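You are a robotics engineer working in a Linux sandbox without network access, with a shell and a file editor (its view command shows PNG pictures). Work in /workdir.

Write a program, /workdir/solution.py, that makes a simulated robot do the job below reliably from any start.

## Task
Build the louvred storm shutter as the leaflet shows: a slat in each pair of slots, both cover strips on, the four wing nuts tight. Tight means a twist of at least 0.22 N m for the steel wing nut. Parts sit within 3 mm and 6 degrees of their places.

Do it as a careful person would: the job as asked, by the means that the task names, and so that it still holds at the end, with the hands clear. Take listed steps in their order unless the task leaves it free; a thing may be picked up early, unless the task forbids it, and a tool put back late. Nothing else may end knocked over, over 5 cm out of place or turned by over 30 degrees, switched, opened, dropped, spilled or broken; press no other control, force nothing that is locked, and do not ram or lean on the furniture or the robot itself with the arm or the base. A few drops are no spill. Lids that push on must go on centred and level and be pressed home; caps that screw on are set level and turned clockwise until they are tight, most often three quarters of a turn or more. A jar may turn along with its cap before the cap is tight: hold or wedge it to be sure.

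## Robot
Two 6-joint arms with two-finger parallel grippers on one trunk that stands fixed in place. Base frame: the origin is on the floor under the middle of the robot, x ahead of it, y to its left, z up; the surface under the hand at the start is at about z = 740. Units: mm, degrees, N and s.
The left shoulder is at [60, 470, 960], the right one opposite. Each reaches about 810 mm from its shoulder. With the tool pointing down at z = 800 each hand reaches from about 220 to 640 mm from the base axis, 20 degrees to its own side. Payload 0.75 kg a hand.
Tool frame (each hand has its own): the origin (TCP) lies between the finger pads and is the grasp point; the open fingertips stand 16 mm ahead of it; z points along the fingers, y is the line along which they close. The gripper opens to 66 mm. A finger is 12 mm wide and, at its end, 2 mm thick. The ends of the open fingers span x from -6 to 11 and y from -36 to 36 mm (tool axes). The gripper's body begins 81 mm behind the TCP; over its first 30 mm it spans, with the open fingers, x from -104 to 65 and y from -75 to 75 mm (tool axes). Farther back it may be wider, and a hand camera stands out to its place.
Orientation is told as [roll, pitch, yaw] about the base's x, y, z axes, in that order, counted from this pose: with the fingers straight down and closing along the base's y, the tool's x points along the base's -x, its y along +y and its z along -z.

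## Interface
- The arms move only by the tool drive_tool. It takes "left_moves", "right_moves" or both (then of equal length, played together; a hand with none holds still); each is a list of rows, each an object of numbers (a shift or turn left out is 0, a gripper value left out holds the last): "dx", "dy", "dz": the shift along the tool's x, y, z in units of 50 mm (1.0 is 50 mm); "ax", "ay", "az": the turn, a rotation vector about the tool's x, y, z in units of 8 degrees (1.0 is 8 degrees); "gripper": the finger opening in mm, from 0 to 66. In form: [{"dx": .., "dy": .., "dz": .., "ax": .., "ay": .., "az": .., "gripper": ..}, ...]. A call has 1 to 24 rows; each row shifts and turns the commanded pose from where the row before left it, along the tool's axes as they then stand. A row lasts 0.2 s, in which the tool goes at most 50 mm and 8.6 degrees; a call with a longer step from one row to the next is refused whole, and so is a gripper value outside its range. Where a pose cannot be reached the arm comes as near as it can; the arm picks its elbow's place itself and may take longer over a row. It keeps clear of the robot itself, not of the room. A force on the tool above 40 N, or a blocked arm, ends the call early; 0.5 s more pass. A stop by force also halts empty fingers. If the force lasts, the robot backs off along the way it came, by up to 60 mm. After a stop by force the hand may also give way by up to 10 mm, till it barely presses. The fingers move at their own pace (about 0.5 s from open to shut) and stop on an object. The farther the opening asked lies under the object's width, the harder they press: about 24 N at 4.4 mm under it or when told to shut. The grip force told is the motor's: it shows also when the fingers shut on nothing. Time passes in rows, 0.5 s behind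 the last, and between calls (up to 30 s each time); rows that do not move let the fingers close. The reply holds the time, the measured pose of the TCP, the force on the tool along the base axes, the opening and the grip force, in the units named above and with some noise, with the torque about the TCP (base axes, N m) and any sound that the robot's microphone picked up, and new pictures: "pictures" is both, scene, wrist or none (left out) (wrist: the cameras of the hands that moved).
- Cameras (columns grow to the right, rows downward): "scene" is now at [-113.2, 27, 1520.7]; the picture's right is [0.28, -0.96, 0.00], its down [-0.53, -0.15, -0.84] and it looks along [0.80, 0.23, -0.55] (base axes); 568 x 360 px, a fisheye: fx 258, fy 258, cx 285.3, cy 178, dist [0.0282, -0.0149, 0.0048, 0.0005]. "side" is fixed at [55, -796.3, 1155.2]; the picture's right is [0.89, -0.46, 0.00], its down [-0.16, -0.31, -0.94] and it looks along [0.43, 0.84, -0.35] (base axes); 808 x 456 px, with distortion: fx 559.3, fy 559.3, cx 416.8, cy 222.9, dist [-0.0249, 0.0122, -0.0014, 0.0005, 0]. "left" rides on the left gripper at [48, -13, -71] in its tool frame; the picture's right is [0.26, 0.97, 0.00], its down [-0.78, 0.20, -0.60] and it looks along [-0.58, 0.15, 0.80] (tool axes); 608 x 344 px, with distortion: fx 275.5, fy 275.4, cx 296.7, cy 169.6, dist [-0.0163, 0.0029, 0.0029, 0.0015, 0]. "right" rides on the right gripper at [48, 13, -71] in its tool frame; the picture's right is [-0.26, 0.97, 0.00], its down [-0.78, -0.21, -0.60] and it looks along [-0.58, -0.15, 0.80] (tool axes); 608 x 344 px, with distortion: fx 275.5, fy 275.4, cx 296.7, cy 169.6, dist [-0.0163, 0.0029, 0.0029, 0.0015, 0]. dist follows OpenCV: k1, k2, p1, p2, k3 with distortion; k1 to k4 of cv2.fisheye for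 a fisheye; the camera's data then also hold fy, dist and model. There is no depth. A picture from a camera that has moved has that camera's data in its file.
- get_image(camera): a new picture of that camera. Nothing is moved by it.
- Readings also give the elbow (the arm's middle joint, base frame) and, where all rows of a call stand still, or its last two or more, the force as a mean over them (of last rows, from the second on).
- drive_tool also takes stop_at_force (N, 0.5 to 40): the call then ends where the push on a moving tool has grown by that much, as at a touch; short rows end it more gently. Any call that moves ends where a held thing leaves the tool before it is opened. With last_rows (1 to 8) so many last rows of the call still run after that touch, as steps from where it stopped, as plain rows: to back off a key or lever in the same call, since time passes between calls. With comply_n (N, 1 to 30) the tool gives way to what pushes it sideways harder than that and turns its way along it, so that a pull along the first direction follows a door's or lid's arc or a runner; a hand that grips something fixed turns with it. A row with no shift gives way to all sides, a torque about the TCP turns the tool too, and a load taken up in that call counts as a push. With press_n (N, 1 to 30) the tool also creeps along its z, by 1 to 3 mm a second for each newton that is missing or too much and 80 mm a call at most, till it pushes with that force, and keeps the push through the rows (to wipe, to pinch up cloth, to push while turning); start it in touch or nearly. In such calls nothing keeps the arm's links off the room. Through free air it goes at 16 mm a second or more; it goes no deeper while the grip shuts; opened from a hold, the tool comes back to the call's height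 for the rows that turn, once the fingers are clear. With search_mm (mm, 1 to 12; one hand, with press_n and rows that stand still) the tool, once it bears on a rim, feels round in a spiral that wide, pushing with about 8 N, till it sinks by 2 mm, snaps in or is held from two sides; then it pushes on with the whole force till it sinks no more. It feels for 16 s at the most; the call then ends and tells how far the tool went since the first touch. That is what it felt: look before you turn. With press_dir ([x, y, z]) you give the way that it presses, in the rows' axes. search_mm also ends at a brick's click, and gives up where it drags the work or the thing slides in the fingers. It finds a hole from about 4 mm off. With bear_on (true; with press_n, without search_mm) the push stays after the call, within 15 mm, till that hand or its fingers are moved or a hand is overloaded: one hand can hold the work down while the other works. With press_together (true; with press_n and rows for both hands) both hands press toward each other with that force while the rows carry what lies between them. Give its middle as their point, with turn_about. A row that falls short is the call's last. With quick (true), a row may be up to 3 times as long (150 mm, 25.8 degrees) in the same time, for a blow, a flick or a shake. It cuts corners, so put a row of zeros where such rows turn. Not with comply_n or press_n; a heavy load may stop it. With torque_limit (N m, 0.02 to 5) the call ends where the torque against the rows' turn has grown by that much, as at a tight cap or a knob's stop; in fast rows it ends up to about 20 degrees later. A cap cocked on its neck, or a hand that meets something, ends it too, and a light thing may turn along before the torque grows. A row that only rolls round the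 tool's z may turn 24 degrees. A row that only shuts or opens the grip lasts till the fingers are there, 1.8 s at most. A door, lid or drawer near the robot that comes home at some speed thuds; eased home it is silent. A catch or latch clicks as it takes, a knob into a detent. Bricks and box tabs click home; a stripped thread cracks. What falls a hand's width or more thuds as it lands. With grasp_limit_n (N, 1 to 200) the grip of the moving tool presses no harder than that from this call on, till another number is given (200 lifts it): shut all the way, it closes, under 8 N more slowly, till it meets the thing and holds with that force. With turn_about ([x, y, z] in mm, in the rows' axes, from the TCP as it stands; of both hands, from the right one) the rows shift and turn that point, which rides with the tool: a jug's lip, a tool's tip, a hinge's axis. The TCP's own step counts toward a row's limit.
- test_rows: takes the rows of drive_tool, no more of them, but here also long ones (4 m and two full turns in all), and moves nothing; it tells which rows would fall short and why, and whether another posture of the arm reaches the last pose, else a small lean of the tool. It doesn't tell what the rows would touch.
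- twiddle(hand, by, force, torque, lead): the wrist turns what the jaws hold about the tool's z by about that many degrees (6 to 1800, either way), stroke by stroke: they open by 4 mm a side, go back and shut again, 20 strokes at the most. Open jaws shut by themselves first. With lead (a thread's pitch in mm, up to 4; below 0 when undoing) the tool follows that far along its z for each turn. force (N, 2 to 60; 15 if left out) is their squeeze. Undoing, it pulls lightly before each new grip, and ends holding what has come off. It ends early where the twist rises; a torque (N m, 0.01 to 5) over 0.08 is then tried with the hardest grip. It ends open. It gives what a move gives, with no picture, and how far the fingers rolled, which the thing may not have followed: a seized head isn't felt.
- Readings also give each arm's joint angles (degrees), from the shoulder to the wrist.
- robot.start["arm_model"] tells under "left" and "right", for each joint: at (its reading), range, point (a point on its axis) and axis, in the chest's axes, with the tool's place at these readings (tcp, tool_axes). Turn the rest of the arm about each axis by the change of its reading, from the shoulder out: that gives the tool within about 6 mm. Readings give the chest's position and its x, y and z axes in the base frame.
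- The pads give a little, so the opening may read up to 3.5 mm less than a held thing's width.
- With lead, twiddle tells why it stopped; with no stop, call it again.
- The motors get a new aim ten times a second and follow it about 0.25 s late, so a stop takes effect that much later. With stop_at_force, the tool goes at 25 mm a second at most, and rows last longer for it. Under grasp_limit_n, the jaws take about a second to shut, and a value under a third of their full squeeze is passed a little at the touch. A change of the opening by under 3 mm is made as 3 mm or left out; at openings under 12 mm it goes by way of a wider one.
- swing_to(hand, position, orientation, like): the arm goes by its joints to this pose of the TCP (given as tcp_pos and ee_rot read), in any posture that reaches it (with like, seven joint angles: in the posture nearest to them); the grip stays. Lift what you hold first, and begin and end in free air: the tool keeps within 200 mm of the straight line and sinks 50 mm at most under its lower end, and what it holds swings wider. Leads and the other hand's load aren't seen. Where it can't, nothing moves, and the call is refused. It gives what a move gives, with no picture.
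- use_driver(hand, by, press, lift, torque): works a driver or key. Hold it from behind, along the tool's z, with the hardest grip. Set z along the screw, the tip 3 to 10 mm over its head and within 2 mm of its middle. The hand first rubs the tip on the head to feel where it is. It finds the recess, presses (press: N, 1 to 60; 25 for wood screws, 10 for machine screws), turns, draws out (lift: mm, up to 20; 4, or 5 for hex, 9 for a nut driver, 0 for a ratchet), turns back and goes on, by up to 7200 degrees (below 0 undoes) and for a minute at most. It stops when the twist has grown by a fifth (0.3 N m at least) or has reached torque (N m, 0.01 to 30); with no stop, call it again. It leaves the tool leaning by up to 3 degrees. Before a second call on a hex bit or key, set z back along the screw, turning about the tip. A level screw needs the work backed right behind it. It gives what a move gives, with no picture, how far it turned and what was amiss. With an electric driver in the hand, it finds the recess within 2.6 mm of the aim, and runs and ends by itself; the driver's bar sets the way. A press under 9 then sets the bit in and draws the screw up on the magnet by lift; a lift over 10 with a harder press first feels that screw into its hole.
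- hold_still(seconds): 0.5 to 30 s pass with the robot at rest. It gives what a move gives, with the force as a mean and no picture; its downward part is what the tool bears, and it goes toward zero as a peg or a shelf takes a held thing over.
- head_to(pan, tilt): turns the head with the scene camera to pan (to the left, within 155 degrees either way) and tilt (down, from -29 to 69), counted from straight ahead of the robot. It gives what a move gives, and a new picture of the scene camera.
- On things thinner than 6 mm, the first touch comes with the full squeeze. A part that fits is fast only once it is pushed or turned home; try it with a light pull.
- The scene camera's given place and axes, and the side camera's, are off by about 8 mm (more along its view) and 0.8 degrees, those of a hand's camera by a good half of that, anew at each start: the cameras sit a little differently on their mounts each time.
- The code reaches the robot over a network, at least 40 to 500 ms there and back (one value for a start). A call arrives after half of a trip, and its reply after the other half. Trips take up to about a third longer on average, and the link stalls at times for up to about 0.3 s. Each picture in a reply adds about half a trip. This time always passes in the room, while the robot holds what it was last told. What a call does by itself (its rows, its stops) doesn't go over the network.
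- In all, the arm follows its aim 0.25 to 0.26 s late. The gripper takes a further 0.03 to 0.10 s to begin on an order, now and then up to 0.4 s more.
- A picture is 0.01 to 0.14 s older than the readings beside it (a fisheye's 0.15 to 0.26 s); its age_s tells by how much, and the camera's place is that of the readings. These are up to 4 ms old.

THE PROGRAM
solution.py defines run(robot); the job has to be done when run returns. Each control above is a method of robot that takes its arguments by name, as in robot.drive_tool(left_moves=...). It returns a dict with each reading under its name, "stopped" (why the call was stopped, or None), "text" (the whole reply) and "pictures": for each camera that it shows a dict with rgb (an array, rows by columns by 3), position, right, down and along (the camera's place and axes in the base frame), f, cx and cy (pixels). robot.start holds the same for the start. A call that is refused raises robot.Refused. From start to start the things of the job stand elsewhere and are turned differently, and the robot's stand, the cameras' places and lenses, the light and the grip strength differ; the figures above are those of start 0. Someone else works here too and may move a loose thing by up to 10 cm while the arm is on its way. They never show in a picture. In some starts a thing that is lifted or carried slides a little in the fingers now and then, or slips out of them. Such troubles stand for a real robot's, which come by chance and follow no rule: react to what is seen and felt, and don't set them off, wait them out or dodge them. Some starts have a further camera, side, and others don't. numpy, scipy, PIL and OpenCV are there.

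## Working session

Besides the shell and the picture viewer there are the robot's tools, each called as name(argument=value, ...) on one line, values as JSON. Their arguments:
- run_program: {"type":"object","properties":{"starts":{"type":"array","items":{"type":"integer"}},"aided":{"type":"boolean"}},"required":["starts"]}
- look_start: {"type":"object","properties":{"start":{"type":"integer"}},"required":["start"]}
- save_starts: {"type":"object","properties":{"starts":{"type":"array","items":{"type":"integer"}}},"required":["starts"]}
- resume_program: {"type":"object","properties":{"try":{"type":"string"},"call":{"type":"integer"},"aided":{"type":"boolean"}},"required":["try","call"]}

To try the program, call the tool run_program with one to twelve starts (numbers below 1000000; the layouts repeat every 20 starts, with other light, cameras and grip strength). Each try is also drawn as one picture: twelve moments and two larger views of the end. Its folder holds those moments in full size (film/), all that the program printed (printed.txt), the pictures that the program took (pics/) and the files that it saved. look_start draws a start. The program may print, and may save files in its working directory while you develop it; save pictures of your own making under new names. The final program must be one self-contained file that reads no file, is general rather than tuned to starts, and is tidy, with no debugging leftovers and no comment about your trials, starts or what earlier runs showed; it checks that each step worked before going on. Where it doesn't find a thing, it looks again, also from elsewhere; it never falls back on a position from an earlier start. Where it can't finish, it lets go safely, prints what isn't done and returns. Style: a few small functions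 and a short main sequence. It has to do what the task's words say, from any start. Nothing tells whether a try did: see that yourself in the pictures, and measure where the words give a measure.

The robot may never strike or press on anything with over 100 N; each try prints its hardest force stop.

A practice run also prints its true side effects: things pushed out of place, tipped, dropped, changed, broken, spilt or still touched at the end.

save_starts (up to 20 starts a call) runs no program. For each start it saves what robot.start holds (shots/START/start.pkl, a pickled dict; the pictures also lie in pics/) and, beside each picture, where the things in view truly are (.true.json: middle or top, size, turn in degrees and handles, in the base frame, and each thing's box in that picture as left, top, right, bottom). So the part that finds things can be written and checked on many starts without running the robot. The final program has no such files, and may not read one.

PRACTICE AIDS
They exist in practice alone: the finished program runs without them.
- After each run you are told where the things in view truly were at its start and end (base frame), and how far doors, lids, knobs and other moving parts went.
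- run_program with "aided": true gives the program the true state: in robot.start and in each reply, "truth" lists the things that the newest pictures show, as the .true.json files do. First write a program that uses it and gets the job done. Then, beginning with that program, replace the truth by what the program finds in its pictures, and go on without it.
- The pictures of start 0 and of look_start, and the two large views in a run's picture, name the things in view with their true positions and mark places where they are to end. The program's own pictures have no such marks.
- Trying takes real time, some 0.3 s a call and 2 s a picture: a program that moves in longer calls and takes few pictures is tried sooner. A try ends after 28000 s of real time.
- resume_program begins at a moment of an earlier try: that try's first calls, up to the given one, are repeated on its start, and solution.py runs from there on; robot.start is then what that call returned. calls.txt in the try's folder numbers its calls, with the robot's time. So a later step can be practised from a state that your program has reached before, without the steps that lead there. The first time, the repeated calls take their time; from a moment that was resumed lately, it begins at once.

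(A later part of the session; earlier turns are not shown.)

View /workdir/v/a.png

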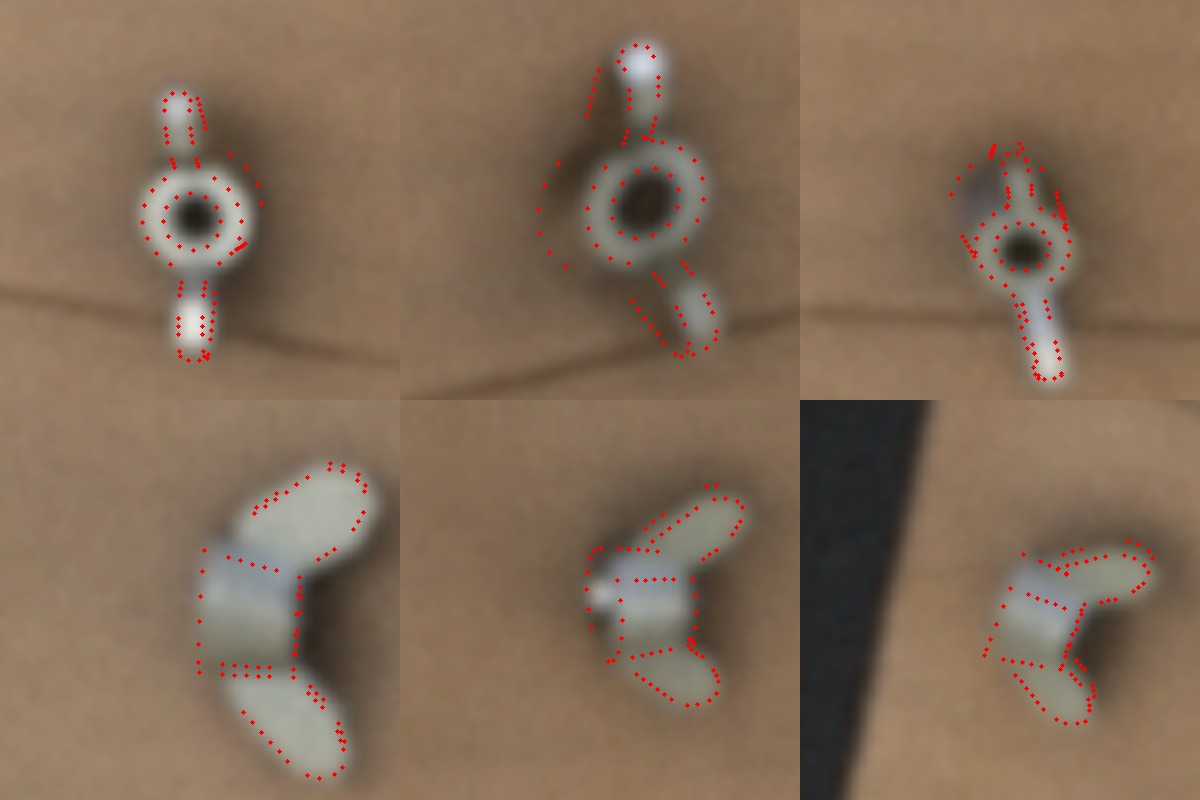

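```bash
cd /workdir && wc -l src/* && cat src/a_base.py src/b_parts.py
```

```text
   87 src/a_base.py
   69 src/b_parts.py
  215 src/c_vision.py
  259 src/d_arm.py
  113 src/e_calib.py
  205 src/f_bench.py
  243 src/g_handling.py
  237 src/h_steps.py
   58 src/z_main.py
 1486 total
import copy
import functools
import itertools
from collections import namedtuple

import cv2
import numpy as np
from numpy.linalg import inv, norm
from scipy.optimize import least_squares


class Failed(Exception):
    """A step did not work."""


# ---------------------------------------------------------------- geometry

X, Y, Z = np.eye(3)


def shift(x=0.0, y=0.0, z=0.0):
    pose = np.eye(4)
    pose[:3, 3] = x, y, z
    return pose


def turn(vector):
    """The pose that turns by a rotation vector, in degrees."""
    pose = np.eye(4)
    pose[:3, :3] = cv2.Rodrigues(np.radians(np.asarray(vector, float)))[0]
    return pose


def twist(six):
    return shift(*six[:3]) @ turn(six[3:])


def untwist(pose):
    """The shift and the rotation vector of a pose."""
    r = pose[:3, :3]
    sine = np.array([r[2, 1] - r[1, 2], r[0, 2] - r[2, 0], r[1, 0] - r[0, 1]]) / 2
    angle = np.arctan2(norm(sine), (np.trace(r) - 1) / 2)
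    vector = sine / np.sinc(angle / np.pi) if angle < 3 else cv2.Rodrigues(r.copy())[0].ravel()
    return np.r_[pose[:3, 3], np.degrees(vector)]


def apply(pose, points):
    return np.asarray(points, float) @ pose[:3, :3].T + pose[:3, 3]


def between(a, b, part):
    return a @ twist(untwist(inv(a) @ b) * part)


def unit(vectors):
    return vectors / (norm(vectors, axis=-1, keepdims=True) + 1e-9)


def heading(vector):
    return np.degrees(np.arctan2(vector[1], vector[0]))


def wrap(angle, period=360):
    return (angle + period / 2) % period - period / 2


def grid(low, high, step):
    axes = [np.linspace(a, b, int(np.ceil((b - a) / step)) + 1) for a, b in zip(low, high)]
    return np.stack(np.meshgrid(*axes, indexing="ij"), -1).reshape(-1, len(axes))


def cloud(boxes, step=16):
    return np.concatenate([grid(low, high, step) for low, high in boxes])


def gap(points, things):
    """The least distance from points to things, each a pose and its boxes (low corner, high corner)."""
    least = np.inf
    for pose, boxes in things:
        local = apply(inv(pose), points)
        for low, high in boxes:
            least = min(least, np.square(np.maximum(low - local, local - high).clip(0)).sum(1).min())
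    return np.sqrt(least)


DOWN = turn(180 * Y)
RANDOM = np.random.default_rng(0)


# ---------------------------------------------------------------- the parts
# The world's origin lies on the table under the middle of the shutter frame: x ahead, y to the left, z up.

TABLE = 740
FRAME_TOP = 43.3
FRAME_BARS = [((90, -184, 0), (126, 184, FRAME_TOP)), ((-126, -184, 0), (-90, 184, FRAME_TOP)),
              ((-126, 158, 0), (126, 184, FRAME_TOP)), ((-126, -184, 0), (126, -158, FRAME_TOP))]
NUT_HALF = np.array([((3.5, -5, 0), (7, 5, 12)), ((-5, 3.5, 0), (5, 7, 12)), ((7, -2, 8), (19, 2, 13)), ((14, -2, 13), (18, 2, 19))])
NUT_BOXES = [*NUT_HALF, *np.sort(NUT_HALF * (-1, -1, 1), axis=1)]
SLOTS = [126 - 36 * i for i in range(8)]
STRIP_TOP, STUD_TOP = 55.3, 63.5
STRIPS = (108, -108)
STUDS = [(x, y) for x in STRIPS for y in (120, -120)]
LEAFLET_BOXES = [((0.46 * z - 8, -216, z), (210, 216, z + 35)) for z in range(0, 280, 35)]
BEHIND_THE_FRAME = (shift(185) @ turn(25 * Y), [((0, -280, 0), (200, 280, 320))])
TEAL, WHITE, YELLOW, STEEL = (-1, 0.6, 0.4), (0.3, 0.3, 0.4), (0.5, 0.5, -1), (-0.5, 0, 1)


def frame_edges():
    top, edges = FRAME_TOP, []
    for s in (1, -1):
        edges += [((126 * s, -184, top), (126 * s, 184, top), Z, s * X), ((-126, 184 * s, top), (126, 184 * s, top), Z, s * Y),
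                  ((126 * s, -140, 0), (126 * s, 140, 0), -Z, s * X), ((-80, 184 * s, 0), (80, 184 * s, 0), -Z, s * Y),
                  ((-90, 158.1 * s, top), (90, 158.1 * s, top), Z, -s * Y), ((-90, 158.1 * s, 0), (90, 158.1 * s, 0), -Z, -s * Y),
                  ((90 * s, -158, 0), (90 * s, 158, 0), -Z, -s * X)]
        tooth = 158
        for y in SLOTS:
            left, right = y - 12.7, y - 25.6
            edges += [((90 * s, tooth, top), (90 * s, left, top), Z, -s * X),
                      ((100.2 * s, left, top), (100.2 * s, right, top), Z, -s * X),
                      ((90 * s, left, top), (100.2 * s, left, top), Z, -Y)]
            tooth = right
    return edges


def box_edges(low, high):
    edges = []
    for axis in range(3):
        i, j = (axis + 1) % 3, (axis + 2) % 3
        for side_i, side_j in ((1, 1), (1, -1), (-1, 1), (-1, -1)):
            first, second = side_i * np.eye(3)[i], side_j * np.eye(3)[j]
            start = np.where(first + second > 0, high, low)
            edges.append((start, np.where(np.eye(3)[axis], high, start), first, second))
    return edges


def ring_edges(middle, radius, angles=range(0, 360, 30)):
    """The rim of a level disc or, with a radius below zero, of a hole."""
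    rays = [turn(angle * Z)[:3, :2].T for angle in angles]
    return [(middle + radius * out - along, middle + radius * out + along, Z, out) for out, along in rays]


def strip_edges():
    return box_edges((-184, -18, 0), (184, 18, 12)) + ring_edges(12 * Z + 120 * X, -4.6) + ring_edges(12 * Z - 120 * X, -4.6)


def nut_edges():
    flanks = [a + b for a in (0, 180) for b in range(30, 151, 20)]
    edges = ring_edges(12 * Z, -4.15) + ring_edges(12 * Z, 7.2, flanks) + [(a, b, -up, out) for a, b, up, out in ring_edges(0 * Z, 8.6, flanks)]
    for angle in flanks:
        out, before, after = (turn((angle + by) * Z)[:3, 0] for by in (0, -15, 15))
        edges += [(8.6 * out + Z, 7.3 * out + 11 * Z, before + 0.13 * Z, after + 0.13 * Z)]
    for s in (1, -1):
        wing = np.array([(7.3, 0, 12.7), (11, 0, 17.5), (16.5, 0, 20), (19.3, 0, 17.5), (19, 0, 13.5), (11, 0, 4.3)]) * (s, 1, 1)
        edges += [(a + 1.75 * out, b + 1.75 * out, np.cross(b - a, s * Y), out) for a, b in zip(wing, wing[1:]) for out in (Y, -Y)]
        edges += [(wing[3] - 2 * Y, wing[3] + 2 * Y, Z + s * X, s * X)]
    return edges
```

```bash
cd /workdir && cat src/c_vision.py src/d_arm.py
```

```text
# ---------------------------------------------------------------- pictures

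# A fitted pose; how many edge points bear it out, their share along the part's worse axis and in all; how firmly they fix it.
Fit = namedtuple("Fit", "pose hits share overall information")
Match = namedtuple("Match", "points indices pixels normals weights")


class View:
    """A picture, with the pose of its camera in the world."""

    def __init__(self, picture, pose):
        self.lens, self.pose = picture, pose
        self.rgb = cv2.GaussianBlur(picture["rgb"].astype(np.float32), (0, 0), 0.7)
        self.height, self.width = self.rgb.shape[:2]
        soft = cv2.GaussianBlur(self.rgb, (0, 0), 1.2)
        most, least = soft.max(2), soft.min(2)
        black = ((most < 85) & (most - least < 0.3 * most + 2)).astype(np.uint8)
        block = np.ones((5, 5))
        self.covered = cv2.dilate(cv2.morphologyEx(black, cv2.MORPH_OPEN, block), block)

    def moved(self, by):
        view = copy.copy(self)
        view.pose = by @ self.pose
        return view

    def project(self, points):
        """Pixels of world points; what lies far out of view lands outside the picture."""
        p, lens, k = apply(inv(self.pose), points), self.lens, self.lens["dist"]
        x, y = (p[..., i] / np.maximum(p[..., 2], 1e-3) for i in (0, 1))
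        r2 = x * x + y * y + 1e-12
        if lens["model"] == "fisheye":
            t = np.arctan(np.sqrt(r2))
            gain = t * (1 + k[0] * t**2 + k[1] * t**4 + k[2] * t**6 + k[3] * t**8) / np.sqrt(r2)
            u, v = x * gain, y * gain
        else:
            near = r2 < 4
            r2 = np.minimum(r2, 4)
            gain = 1 + k[0] * r2 + k[1] * r2**2 + k[4] * r2**3
            u = x * gain + near * (2 * k[2] * x * y + k[3] * (r2 + 2 * x * x))
            v = y * gain + near * (2 * k[3] * x * y + k[2] * (r2 + 2 * y * y))
        return np.stack([u * lens["f"] + lens["cx"], v * lens["fy"] + lens["cy"]], -1).clip(-5e3, 5e3)

    def inside(self, pixels, margin=3):
        return np.all((pixels > margin) & (pixels < np.array([self.width, self.height]) - 1 - margin), -1)

    def shows(self, point):
        pixel = self.project(point)
        return self.inside(pixel) and not self.covered[int(pixel[1]), int(pixel[0])]

    def outline(self, things, scale=1.0):
        """The shape of things, each a pose and its boxes, in the picture shrunk by scale."""
        mask = np.zeros((round(self.height * scale), round(self.width * scale)), np.uint8)
        for pose, boxes in things:
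            for low, high in boxes:
                points = apply(pose, grid(low, high, 10))
                local = apply(inv(self.pose), points)
                points = points[(local[:, 2] > 3) & (abs(local[:, :2]).max(1) < 2 * local[:, 2])]
                if len(points) > 2:
                    corners = np.round(((self.project(points) + 0.5) * scale - 0.5) * 16).astype(np.int32)
                    cv2.fillConvexPoly(mask, cv2.convexHull(corners), 1, cv2.LINE_8, 4)
        return mask

    def against_table(self):
        """How much bluer and how much brighter than the brown table each pixel is, as logarithms."""
        red, green, blue = np.moveaxis(np.log(self.rgb + 5), 2, 0)
        brown = (self.covered == 0) & (blue < red - 0.2) & (green < red - 0.15)
        return [image - (np.median(image[brown]) if brown.any() else 0) for image in (blue - red, green)]


def sample(image, pixels):
    u, v = pixels[..., 0].astype(np.float32), pixels[..., 1].astype(np.float32)
    return cv2.remap(image, u, v, cv2.INTER_LINEAR, borderMode=cv2.BORDER_REPLICATE)


def told_pose(picture):
    """The camera's pose in the base frame, as the picture tells it."""
    u, _, vt = np.linalg.svd(np.c_[picture["right"], picture["down"], picture["along"]])
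    pose = shift(*picture["position"])
    pose[:3, :3] = u @ vt
    return pose


def hidden(eye, points, boxes):
    """Which points a box (low corner, high corner) hides from the eye."""
    ray = points - eye + 1e-9
    low, high = np.moveaxis(np.array(boxes, float), 1, 0)[:, :, None]
    a, b = (low + 0.8 - eye) / ray, (high - 0.8 - eye) / ray
    enter, leave = np.minimum(a, b).max(2), np.maximum(a, b).min(2)
    return ((enter < leave) & (enter < 1) & (enter > 0)).any(0)


class Model:
    """A part as points on its edges, each with the edge's direction and the normals of its two faces.
    The radius rounds the edges; on a part with shine, an edge of the wrong colour still counts that much."""

    def __init__(self, edges, boxes, colour, step=4, radius=0, shine=0):
        rows = []
        for a, b, *normals in np.array(edges, float):
            length = norm(b - a)
            count = max(1, round(length / step))
            trim = min(2.0, 0.3 * length) / length
            parts = np.linspace(trim, 1 - trim, count) if count > 1 else [0.5]
            rows += [[a + (b - a) * t, (b - a) / length, *unit(np.array(normals))] for t in parts]
        self.points, self.along, self.first, self.second = np.moveaxis(np.array(rows), 1, 0)
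        self.crosswise = abs(self.along[:, 0]) < 0.7
        self.boxes, self.colour, self.radius, self.shine = boxes, np.array(colour, np.float32), radius, shine

    def visible(self, view, pose, screens=()):
        """Which edge points are in view, where they show on the part, and the direction that leads into their brighter face."""
        eye = apply(inv(pose), view.pose[:3, 3])
        sight = unit(eye - self.points)
        facing = np.array([(sight * n).sum(1) for n in (self.first, self.second)])
        points = self.points + self.radius * (unit(abs(facing[1:].T) * self.first + abs(facing[:1].T) * self.second) - self.first - self.second)
        world = apply(pose, points)
        seen = (facing.max(0) > 0.1) & view.inside(view.project(world))
        for screen_pose, boxes in [(pose, self.boxes), *screens]:
            seen[seen] = ~hidden(apply(inv(screen_pose), view.pose[:3, 3]), apply(inv(screen_pose), world[seen]), boxes)
        light = np.where(facing > 0.03, [self.first @ pose[2, :3], self.second @ pose[2, :3]], -9)
        seen &= abs(light[0] - light[1]) > 0.3
        first_wins = (light[0] > light[1])[:, None]
        own, other = np.where(first_wins, self.first, self.second), np.where(first_wins, self.second, self.first)
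        return seen, points, own * (own * other).sum(1, keepdims=True) - other

    def insight(self, eye):
        """How much each edge point moves across the line of sight as the part shifts and turns, mm for mm."""
        sight = eye - self.points
        across = np.cross(sight, self.along) / np.square(sight).sum(1, keepdims=True)
        levers = np.sqrt(np.square(self.points).mean(0).sum() - np.square(self.points).mean(0))
        return np.c_[across, np.cross(self.points, across) / levers]

    def match(self, view, pose, reach, screens=()):
        """The edge points in view, each with its index and the pixel, normal and weight of an edge within reach pixels."""
        seen, points, inward = self.visible(view, pose, screens)
        points = points[seen]
        if not len(points):
            return Match(points, np.zeros(0, int), points[:, :2], points[:, :2], np.zeros(0))
        pixels = view.project(apply(pose, points))
        along = unit(view.project(apply(pose, points + 0.3 * self.along[seen])) - pixels)
        normal = along[:, ::-1] * [-1, 1]
        normal *= np.sign(((view.project(apply(pose, points + 0.3 * inward[seen])) - pixels) * normal).sum(1))[:, None]
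        steps = np.arange(-reach - 1, reach + 1.01, 0.5)
        line = pixels[:, None] + steps[:, None] * normal[:, None]
        profile = sum(sample(view.rgb, line + k * along[:, None]) for k in (-1, 0, 1)) / 3
        slope, steps = profile[:, 2:] - profile[:, :-2], steps[1:-1]
        strength = np.clip(6 * slope @ self.colour, self.shine * norm(slope, axis=2), norm(slope, axis=2))
        covered = sample(view.covered, line)[:, 1:-1] > 0
        peak = (strength >= np.roll(strength, 1, 1)) & (strength > np.roll(strength, -1, 1)) & (strength > 3) & ~covered
        peak[:, [0, -1]] = False
        score = np.sqrt(strength) * peak * np.exp(-0.5 * (steps / reach) ** 2)
        row, best = np.arange(len(points)), score.argmax(1).clip(1, len(steps) - 2)
        a, b, c = (strength[row, best + k] for k in (-1, 0, 1))
        offset = steps[best] + 0.5 * np.clip(0.5 * (a - c) / np.minimum(a - 2 * b + c, -1e-6), -0.5, 0.5)
        weight, free = np.minimum(b / 12, 1) * (score[row, best] > 0), ~covered[:, len(steps) // 2]
        return Match(points[free], np.flatnonzero(seen)[free], (pixels + offset[:, None] * normal)[free], normal[free], weight[free])

    def fit(self, views, pose, spread, reaches=(12, 8, 5, 3, 2.5), screens=(), about=np.eye(4), nudge=np.zeros(6)):
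        """The pose that lays the edges on the pictures; spread is how far each freedom of the frame about may be off."""
        prior, moved = 1 / np.square(np.asarray(spread, float) + 1e-4), twist(nudge)
        start, back = pose @ about, inv(about)
        for reach in reaches:
            matches = [self.match(view, start @ moved @ back, reach, screens) for view in views]
            index, weight = np.concatenate([m.indices for m in matches]), np.concatenate([m.weights for m in matches])

            def misfit(by):
                return np.concatenate([((v.project(apply(start @ by @ back, m.points)) - m.pixels) * m.normals).sum(1) for v, m in zip(views, matches)])

            error = misfit(moved)
            slopes = np.stack([(misfit(moved @ twist(0.01 * e)) - error) / 0.01 for e in np.eye(6)], 1)
            for _ in range(3):
                weighted = slopes.T * weight / (1 + (4 * error / reach) ** 2) ** 2
                information = weighted @ slopes
                pull = weighted @ error + prior * untwist(moved)
                moved = moved @ twist(-np.linalg.solve(information + np.diag(prior), pull))
                error = misfit(moved)
        pixels_per_mm = max(view.lens["f"] / norm(view.pose[:3, 3] - pose[:3, 3]) for view in views)
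        hit, crosswise = (abs(error) < 0.8 + 0.5 * pixels_per_mm) & (weight > 0), self.crosswise[index]
        share = min(hit[crosswise == way].sum() / max((crosswise == way).sum(), 10) for way in set(self.crosswise))
        return Fit(start @ moved @ back, hit.sum(), share, hit.sum() / max(len(hit), 20), information)

    def search(self, views, pose, spread, tries=12, **options):
        """The best of fits that begin here and there within the spread."""
        nudges = np.random.default_rng(0).normal(size=(tries, 6)) * spread
        best = self.fit(views, pose, spread, **options)
        for nudge in nudges:
            if best.share > 0.88:
                break
            best = max(best, self.fit(views, pose, spread, nudge=nudge, **options), key=lambda fit: fit.hits * (fit.share + 0.2))
        return best


def mosaic(views, images, low, high, z, step):
    """Images of the views laid on the level plane z, rows along x and columns along y; near views count most."""
    x, y = np.meshgrid(np.arange(low[0], high[0], step), np.arange(low[1], high[1], step), indexing="ij")
    places, total, weights = np.stack([x, y, np.full(x.shape, z)], -1), 0, 1e-6
    for view, image in zip(views, images):
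        pixels = view.project(places)
        weight = view.inside(pixels, 0) * (sample(view.covered, pixels) == 0) * (300 / norm(places - view.pose[:3, 3], axis=2)) ** 4
        total, weights = total + weight * sample(np.float32(image), pixels), weights + weight
    return np.float32(total / weights)


def best_places(image, template, angles):
    """The peaks (score, row and column, angle) at which the template covers the image, the best first."""
    size, best, turned = int(np.hypot(*template.shape)) | 1, np.full(image.shape, -1e9), np.zeros(image.shape)
    for angle in angles:
        matrix = cv2.getRotationMatrix2D(((template.shape[1] - 1) / 2, (template.shape[0] - 1) / 2), float(angle), 1)
        matrix[:, 2] += (size - np.array(template.shape[::-1])) / 2
        cover = cv2.filter2D(image, -1, cv2.warpAffine(template, matrix, (size, size)), borderType=cv2.BORDER_CONSTANT)
        turned[cover > best] = angle
        best = np.maximum(best, cover)
    peaks = np.argwhere(best >= cv2.dilate(best, np.ones((13, 13))))
    found = [(best[tuple(p)] / template.clip(0).sum(), p, turned[tuple(p)]) for p in peaks]
    return sorted(found, key=lambda peak: -peak[0])


# ---------------------------------------------------------------- the arms

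UPPER_ARM, UPPER_ARM_SET, FOREARM, HAND = 305.85, 11.22, 300.05, 199.7
LOWEST, HIGHEST = np.array([-120, -60, 23, -150, 16, -172]), np.array([120, 69.5, 165, 150, 121, 172])
HAND_BODY = [((-22, -76, -102), (22, 76, -72)), ((20, -25, -94), (66, 25, -66)),
             ((-110, -24, -155), (-30, 24, -92)), ((-38, -32, -230), (25, 32, -100))]
BODY_POINTS = cloud(HAND_BODY)
FOREARM_BOX = ((-35, -35, -FOREARM), (35, 35, 20))
STAND = [((-300, -480, -220), (132, 480, -122)), ((-80, -80, -122), (80, 80, 60)),
         ((-300, 300, -122), (30, 640, 800)), ((-300, -640, -122), (30, -300, 800))]
FINGERTIP = DOWN @ shift(-3.5, 0, -16)
CRUISE = 100


def finger_boxes(opening, solid=True):
    """The tapering fingers as a stack of boxes, or as the cross-sections at which these begin."""
    depths, boxes = (16, 16, 12, 8, 4, 0, -5, -12, -25, -40, -55, -72), []
    for front, back in zip(depths, depths[1:]):
        low, high, thick = (np.interp(-back, (-16, 12, 40, 72), v) for v in ((-1.5, -12, -23, -33), (8.5, 16, 24, 33), (2, 15, 27, 27)))
        boxes += [((low, y, back), (high, y + thick, front if solid else back)) for y in (opening / 2, -opening / 2 - thick)]
    return boxes


@functools.lru_cache(None)
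def finger_points(opening):
    return cloud(finger_boxes(opening, False), 12)


def forward(q):
    """The tool's pose, seen from the shoulder, at six joint angles."""
    elbow = turn(q[0] * Z) @ turn((q[1] + UPPER_ARM_SET) * Y) @ shift(z=UPPER_ARM)
    wrist = elbow @ turn((q[2] - UPPER_ARM_SET) * Y) @ shift(z=FOREARM)
    return wrist @ turn(q[3] * Z) @ turn(q[4] * Y) @ turn(q[5] * Z) @ shift(z=HAND)


def inverse(pose):
    """The joint angles, elbow up, for a pose seen from the shoulder; the arm stretches where it is too short."""
    wrist = pose[:3, 3] - HAND * pose[:3, 2]
    d = norm(wrist)
    slope = np.degrees(np.arccos(wrist[2] / d))
    upper = slope - np.degrees(np.arccos(min(1, (UPPER_ARM**2 + d * d - FOREARM**2) / (2 * UPPER_ARM * d))))
    fore = slope + np.degrees(np.arccos(min(1, (FOREARM**2 + d * d - UPPER_ARM**2) / (2 * FOREARM * d))))
    r = (turn(heading(wrist) * Z) @ turn(fore * Y)).T @ pose
    return np.array([heading(wrist), upper - UPPER_ARM_SET, fore - upper + UPPER_ARM_SET,
                     heading(r[:2, 2]), np.degrees(np.arccos(np.clip(r[2, 2], -1, 1))), heading((-r[2, 0], r[2, 1]))])


def allowed(q, beyond=0):
    """A posture within the joints' limits; an elbow that is too straight bends so that the hand keeps its height and lean."""
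    return np.clip(q + max(0, LOWEST[2] - beyond - q[2]) * np.array([0, -0.5, 1, 0, -0.5, 0]), LOWEST - beyond, HIGHEST + beyond)


def sag(q):
    """How far the arm's weight bends each joint from its command."""
    angles = np.radians([q[1] + UPPER_ARM_SET, q[1] + q[2], q[3], q[4]])
    (upper, fore, roll, pitch), cosine = np.sin(angles), np.cos(angles)
    return np.array([0, 1.06 * upper + 0.52 * fore, 0.7 * fore, -0.45 * roll * pitch * fore,
                     0.4 * (cosine[2] * cosine[3] * fore + pitch * cosine[1]), 0])


def drag(q):
    """How far friction makes each joint trail its command."""
    return np.array([0.33, 0.28 + 0.36 * sag(q)[1], 0.38, 0.17, 0.15, 0.23])


class Arm:
    """One arm, commanded by joint angles. Its true pose is the reading corrected by base, zero and mount."""

    def __init__(self, robot, name):
        self.robot, self.name = robot, name
        self.side = 1 if name == "left" else -1
        self.shoulder = shift(60, 470 * self.side, 960)
        self.base, self.zero = self.shoulder, np.zeros(6)
        self.other, self.load, self.held, self.leaflet = None, None, None, BEHIND_THE_FRAME
        self.read(robot.start)
        self.lens = View(robot.start["pictures"][name], None)
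        self.mount = inv(self.shoulder @ forward(self.q)) @ told_pose(self.lens.lens)
        self.command = self.q - sag(self.q)
        self.rest_posture = np.array([20 * self.side, -25, 105, 0, 95, 0.0])

    def read(self, reply):
        self.reply = reply
        roll, pitch, yaw = reply[self.name + "_ee_rot"]
        told = shift(*reply[self.name + "_tcp_pos"]) @ turn(yaw * Z) @ turn(pitch * Y) @ turn(roll * X) @ DOWN
        self.q = inverse(inv(self.shoulder) @ told)
        self.opening, self.grip_force = reply[self.name + "_opening"], reply[self.name + "_grip_force"]
        self.force = np.array(reply[self.name + "_contact_force"])
        self.torque = reply[self.name + "_moment"][2]
        if self.load:
            self.load.pose = self.pose @ self.held

    def take_in(self, reply):
        """Reads both arms, and notices a part that has left the fingers."""
        for arm in (self, self.other):
            arm.read(reply)
        for arm in (self, self.other):
            if arm.load and arm.opening < 1:
                name, arm.load = arm.load.kind.name, None
                note("DROP", name, arm.name, arm.pose[:3, 3])
                raise Failed(f"the {name} has slipped out of the fingers")

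    def pose_at(self, q):
        return self.base @ forward(q + self.zero)

    def joints_for(self, pose):
        return inverse(inv(self.base) @ pose) - self.zero

    @property
    def pose(self):
        return self.pose_at(self.q)

    def slack(self, pose):
        """The degrees left to the nearest joint limit at this pose; below zero it is out of reach."""
        q = self.joints_for(pose)
        return min((q - LOWEST).min(), (HIGHEST - q).min())

    def send(self, commands, gripper=None, **options):
        """Plays joint commands, one to a row. A torque_limit ends them early, and so does a nut that turns in the fingers."""
        poses = [forward(c) for c in [self.command, *commands]]
        steps = [untwist(inv(a) @ b) / np.repeat([50, 8], 3) for a, b in zip(poses, poses[1:])]
        rows = [dict(zip(("dx", "dy", "dz", "ax", "ay", "az"), step.tolist())) for step in steps]
        if gripper is not None:
            rows[0]["gripper"] = float(gripper)
        for i in range(0, len(rows), 24):
            reply = self.robot.drive_tool(**{self.name + "_moves": rows[i:i + 24]}, **options)
            trouble = reply["stopped"] or ("as far as the arm can" in reply["text"] and "it cannot go on")
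            self.read(reply)
            self.command = self.q - sag(self.q) if trouble else commands[:i + 24][-1]
            self.take_in(reply)
            if trouble and not self.load and ("torque" in trouble or "held thing" in trouble):
                return
            if trouble:
                note("SHORT", self.name, self.reply["text"][self.reply["text"].find("as far as") - 60:][:200])
                raise Failed(f"the {self.name} arm is stopped: {trouble}")

    def follow(self, path, **options):
        """Runs through joint angles, each commanded ahead by the sag and the friction that it will meet."""
        rows, before, last = [], self.q, self.command
        for q in (allowed(q, 2) for q in path):
            command = q - sag(q) + drag(q) * np.tanh((q - before) / 0.05)
            for count in itertools.count(1):
                part = np.linspace(last, command, count + 1)
                steps = np.array([untwist(inv(forward(a)) @ forward(b)) for a, b in zip(part, part[1:])])
                if norm(steps[:, :3], axis=1).max() < 48 and norm(steps[:, 3:], axis=1).max() < 8.4:
                    break
            rows, before, last = [*rows, *part[1:]], q, command
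        self.send(rows, **options)

    def line(self, *poses, step=10):
        """Goes straight from pose to pose, by step mm a row."""
        path = []
        for start, end in zip([self.pose, *poses], poses):
            way = untwist(inv(start) @ end)
            count = int(max(norm(way[:3]) / step, norm(way[3:]) / min(step, 8))) + 1
            path += [self.joints_for(between(start, end, (i + 1) / count)) for i in range(count)]
        self.follow(path)

    def nudge(self, by):
        """Shifts the command, so that the hand pushes or pulls a little more."""
        self.send([self.joints_for(shift(*by) @ self.pose_at(self.command))])

    def miss(self, pose, points, ahead=np.zeros(3)):
        """How far these points of the tool are from where they would be at a pose; the way ahead counts less."""
        errors = apply(self.pose, points) - apply(pose, points)
        return norm(errors - 0.7 * np.outer(errors @ ahead, ahead), axis=1).max()

    def settle(self, pose, tolerance, points=((0, 0, 12),), ahead=np.zeros(3), tries=14):
        """Nudges each joint across its friction until these points of the tool are within tolerance."""
        target, boost = self.joints_for(pose), np.zeros(6)
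        for _ in range(tries):
            if self.miss(pose, points, ahead) < tolerance:
                return True
            before, error = self.q, target - self.q
            way, active = np.sign(error), abs(error) > [0.06, 0.06, 0.1, 0.15, 0.15, 0.15]
            self.send([np.where(active, target + (drag(target) + boost) * way, before) - sag(target)])
            moved = active & ((self.q - before) * way > 0.1)
            self.command = self.command + 0.5 * moved * (self.q - sag(target) + drag(target) * way - self.command)
            boost = np.where(active & ~moved, boost + 0.1, 0)
        return self.miss(pose, points, ahead) < tolerance

    def grip(self, opening, **options):
        self.send([self.command] * 2, gripper=opening, **options)
        return self.opening

    def open(self):
        if self.opening < 60:
            self.grip(66)

    def rest(self):
        self.take_in(self.robot.hold_still(seconds=0.5))

    def look(self):
        self.rest()
        view = View(self.robot.get_image(camera=self.name)["pictures"][self.name], self.pose @ self.mount)
        view.covered &= cv2.dilate(view.outline([(self.pose, finger_boxes(self.opening)), *self.other.shape()]), np.ones((17, 17)))
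        return view

    def forearm(self, q):
        return self.pose_at(q) @ inv(turn(q[3] * Z) @ turn(q[4] * Y) @ turn(q[5] * Z) @ shift(z=HAND))

    def forearm_points(self, q):
        return apply(self.forearm(q), cloud([FOREARM_BOX], 70))

    def shape(self):
        """The hand and the forearm as they stand."""
        return [(self.pose, HAND_BODY + finger_boxes(self.opening)), (self.forearm(self.q), [FOREARM_BOX])]

    def points(self, pose):
        """Points of the hand, and of what it holds, with the tool at this pose."""
        load = [apply(self.held, self.load.kind.cloud)] if self.load else []
        return apply(pose, np.concatenate([BODY_POINTS, finger_points(round(self.opening)), *load]))

    def tall_things(self):
        load = [(self.other.load.pose, self.other.load.kind.boxes)] if self.other.load else []
        return [self.leaflet, (self.base, STAND), (self.other.base, STAND), *self.other.shape(), *load]

    def room(self, q, things):
        """The arm's distance from these things in this posture; none unless it is above all that lies on the table."""
        points = self.points(self.pose_at(q))
        return gap(np.r_[points, self.forearm_points(q)], things) if points[:, 2].min() > CRUISE - 10 else 0

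    def raised(self, pose):
        """The posture at, or straight above, this pose in which the hand may travel."""
        q = allowed(self.joints_for(shift(z=max(0, CRUISE - self.points(pose)[:, 2].min())) @ pose))
        while self.points(self.pose_at(q))[:, 2].min() < CRUISE - 1 and q[1] > LOWEST[1]:
            q[1] -= 0.5
        return q

    def route(self, start, goal):
        """Postures by way of which the hand gets freely from one to the other."""
        things, random = self.tall_things(), np.random.default_rng(0)
        least = np.clip(min(self.room(start, things), self.room(goal, things)) - 1, 3, 18)
        for trial in range(300):
            vias = [start + (goal - start) * part for part in np.sort(random.uniform(0, 1, min(trial, 1 + trial % 2)))]
            vias = [(q + min(1, trial / 30) * random.normal((0, -15, -5, 0, 0, 0), (12, 10, 15, 15, 15, 5)) - (0, 6, 0, 0, 0, 0)).clip(LOWEST, HIGHEST) for q in vias]
            legs = [np.linspace(a, b, int(abs(b - a).max() / 3) + 3)[1:] for a, b in zip([start, *vias], [*vias, goal])]
            if all(self.room(q, things) > (18 if trial < 100 else least) for q in random.permutation(np.concatenate(legs)[:-1])):
                return [*vias, goal]
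        raise Failed(f"the {self.name} arm finds no free way")

    def travel(self, pose):
        """Goes up, over and down to a pose; an empty other hand gets out of the way first."""
        if not self.other.load and pose is not None:
            self.other.park()
        if not self.load and self.grip_force > 5 and self.opening > 1:
            self.grip(min(66, self.opening + 12))
        start = self.raised(self.pose)
        if abs(start - self.q).max() > 1:
            self.line(self.pose_at(start), step=15)
        for q in self.route(start, self.rest_posture if pose is None else self.raised(pose)):
            self.follow([q])
        if pose is not None and self.points(pose)[:, 2].min() < CRUISE:
            self.line(pose, step=15)

    def park(self):
        if abs(self.q - self.rest_posture).max() > 5:
            self.travel(None)
```

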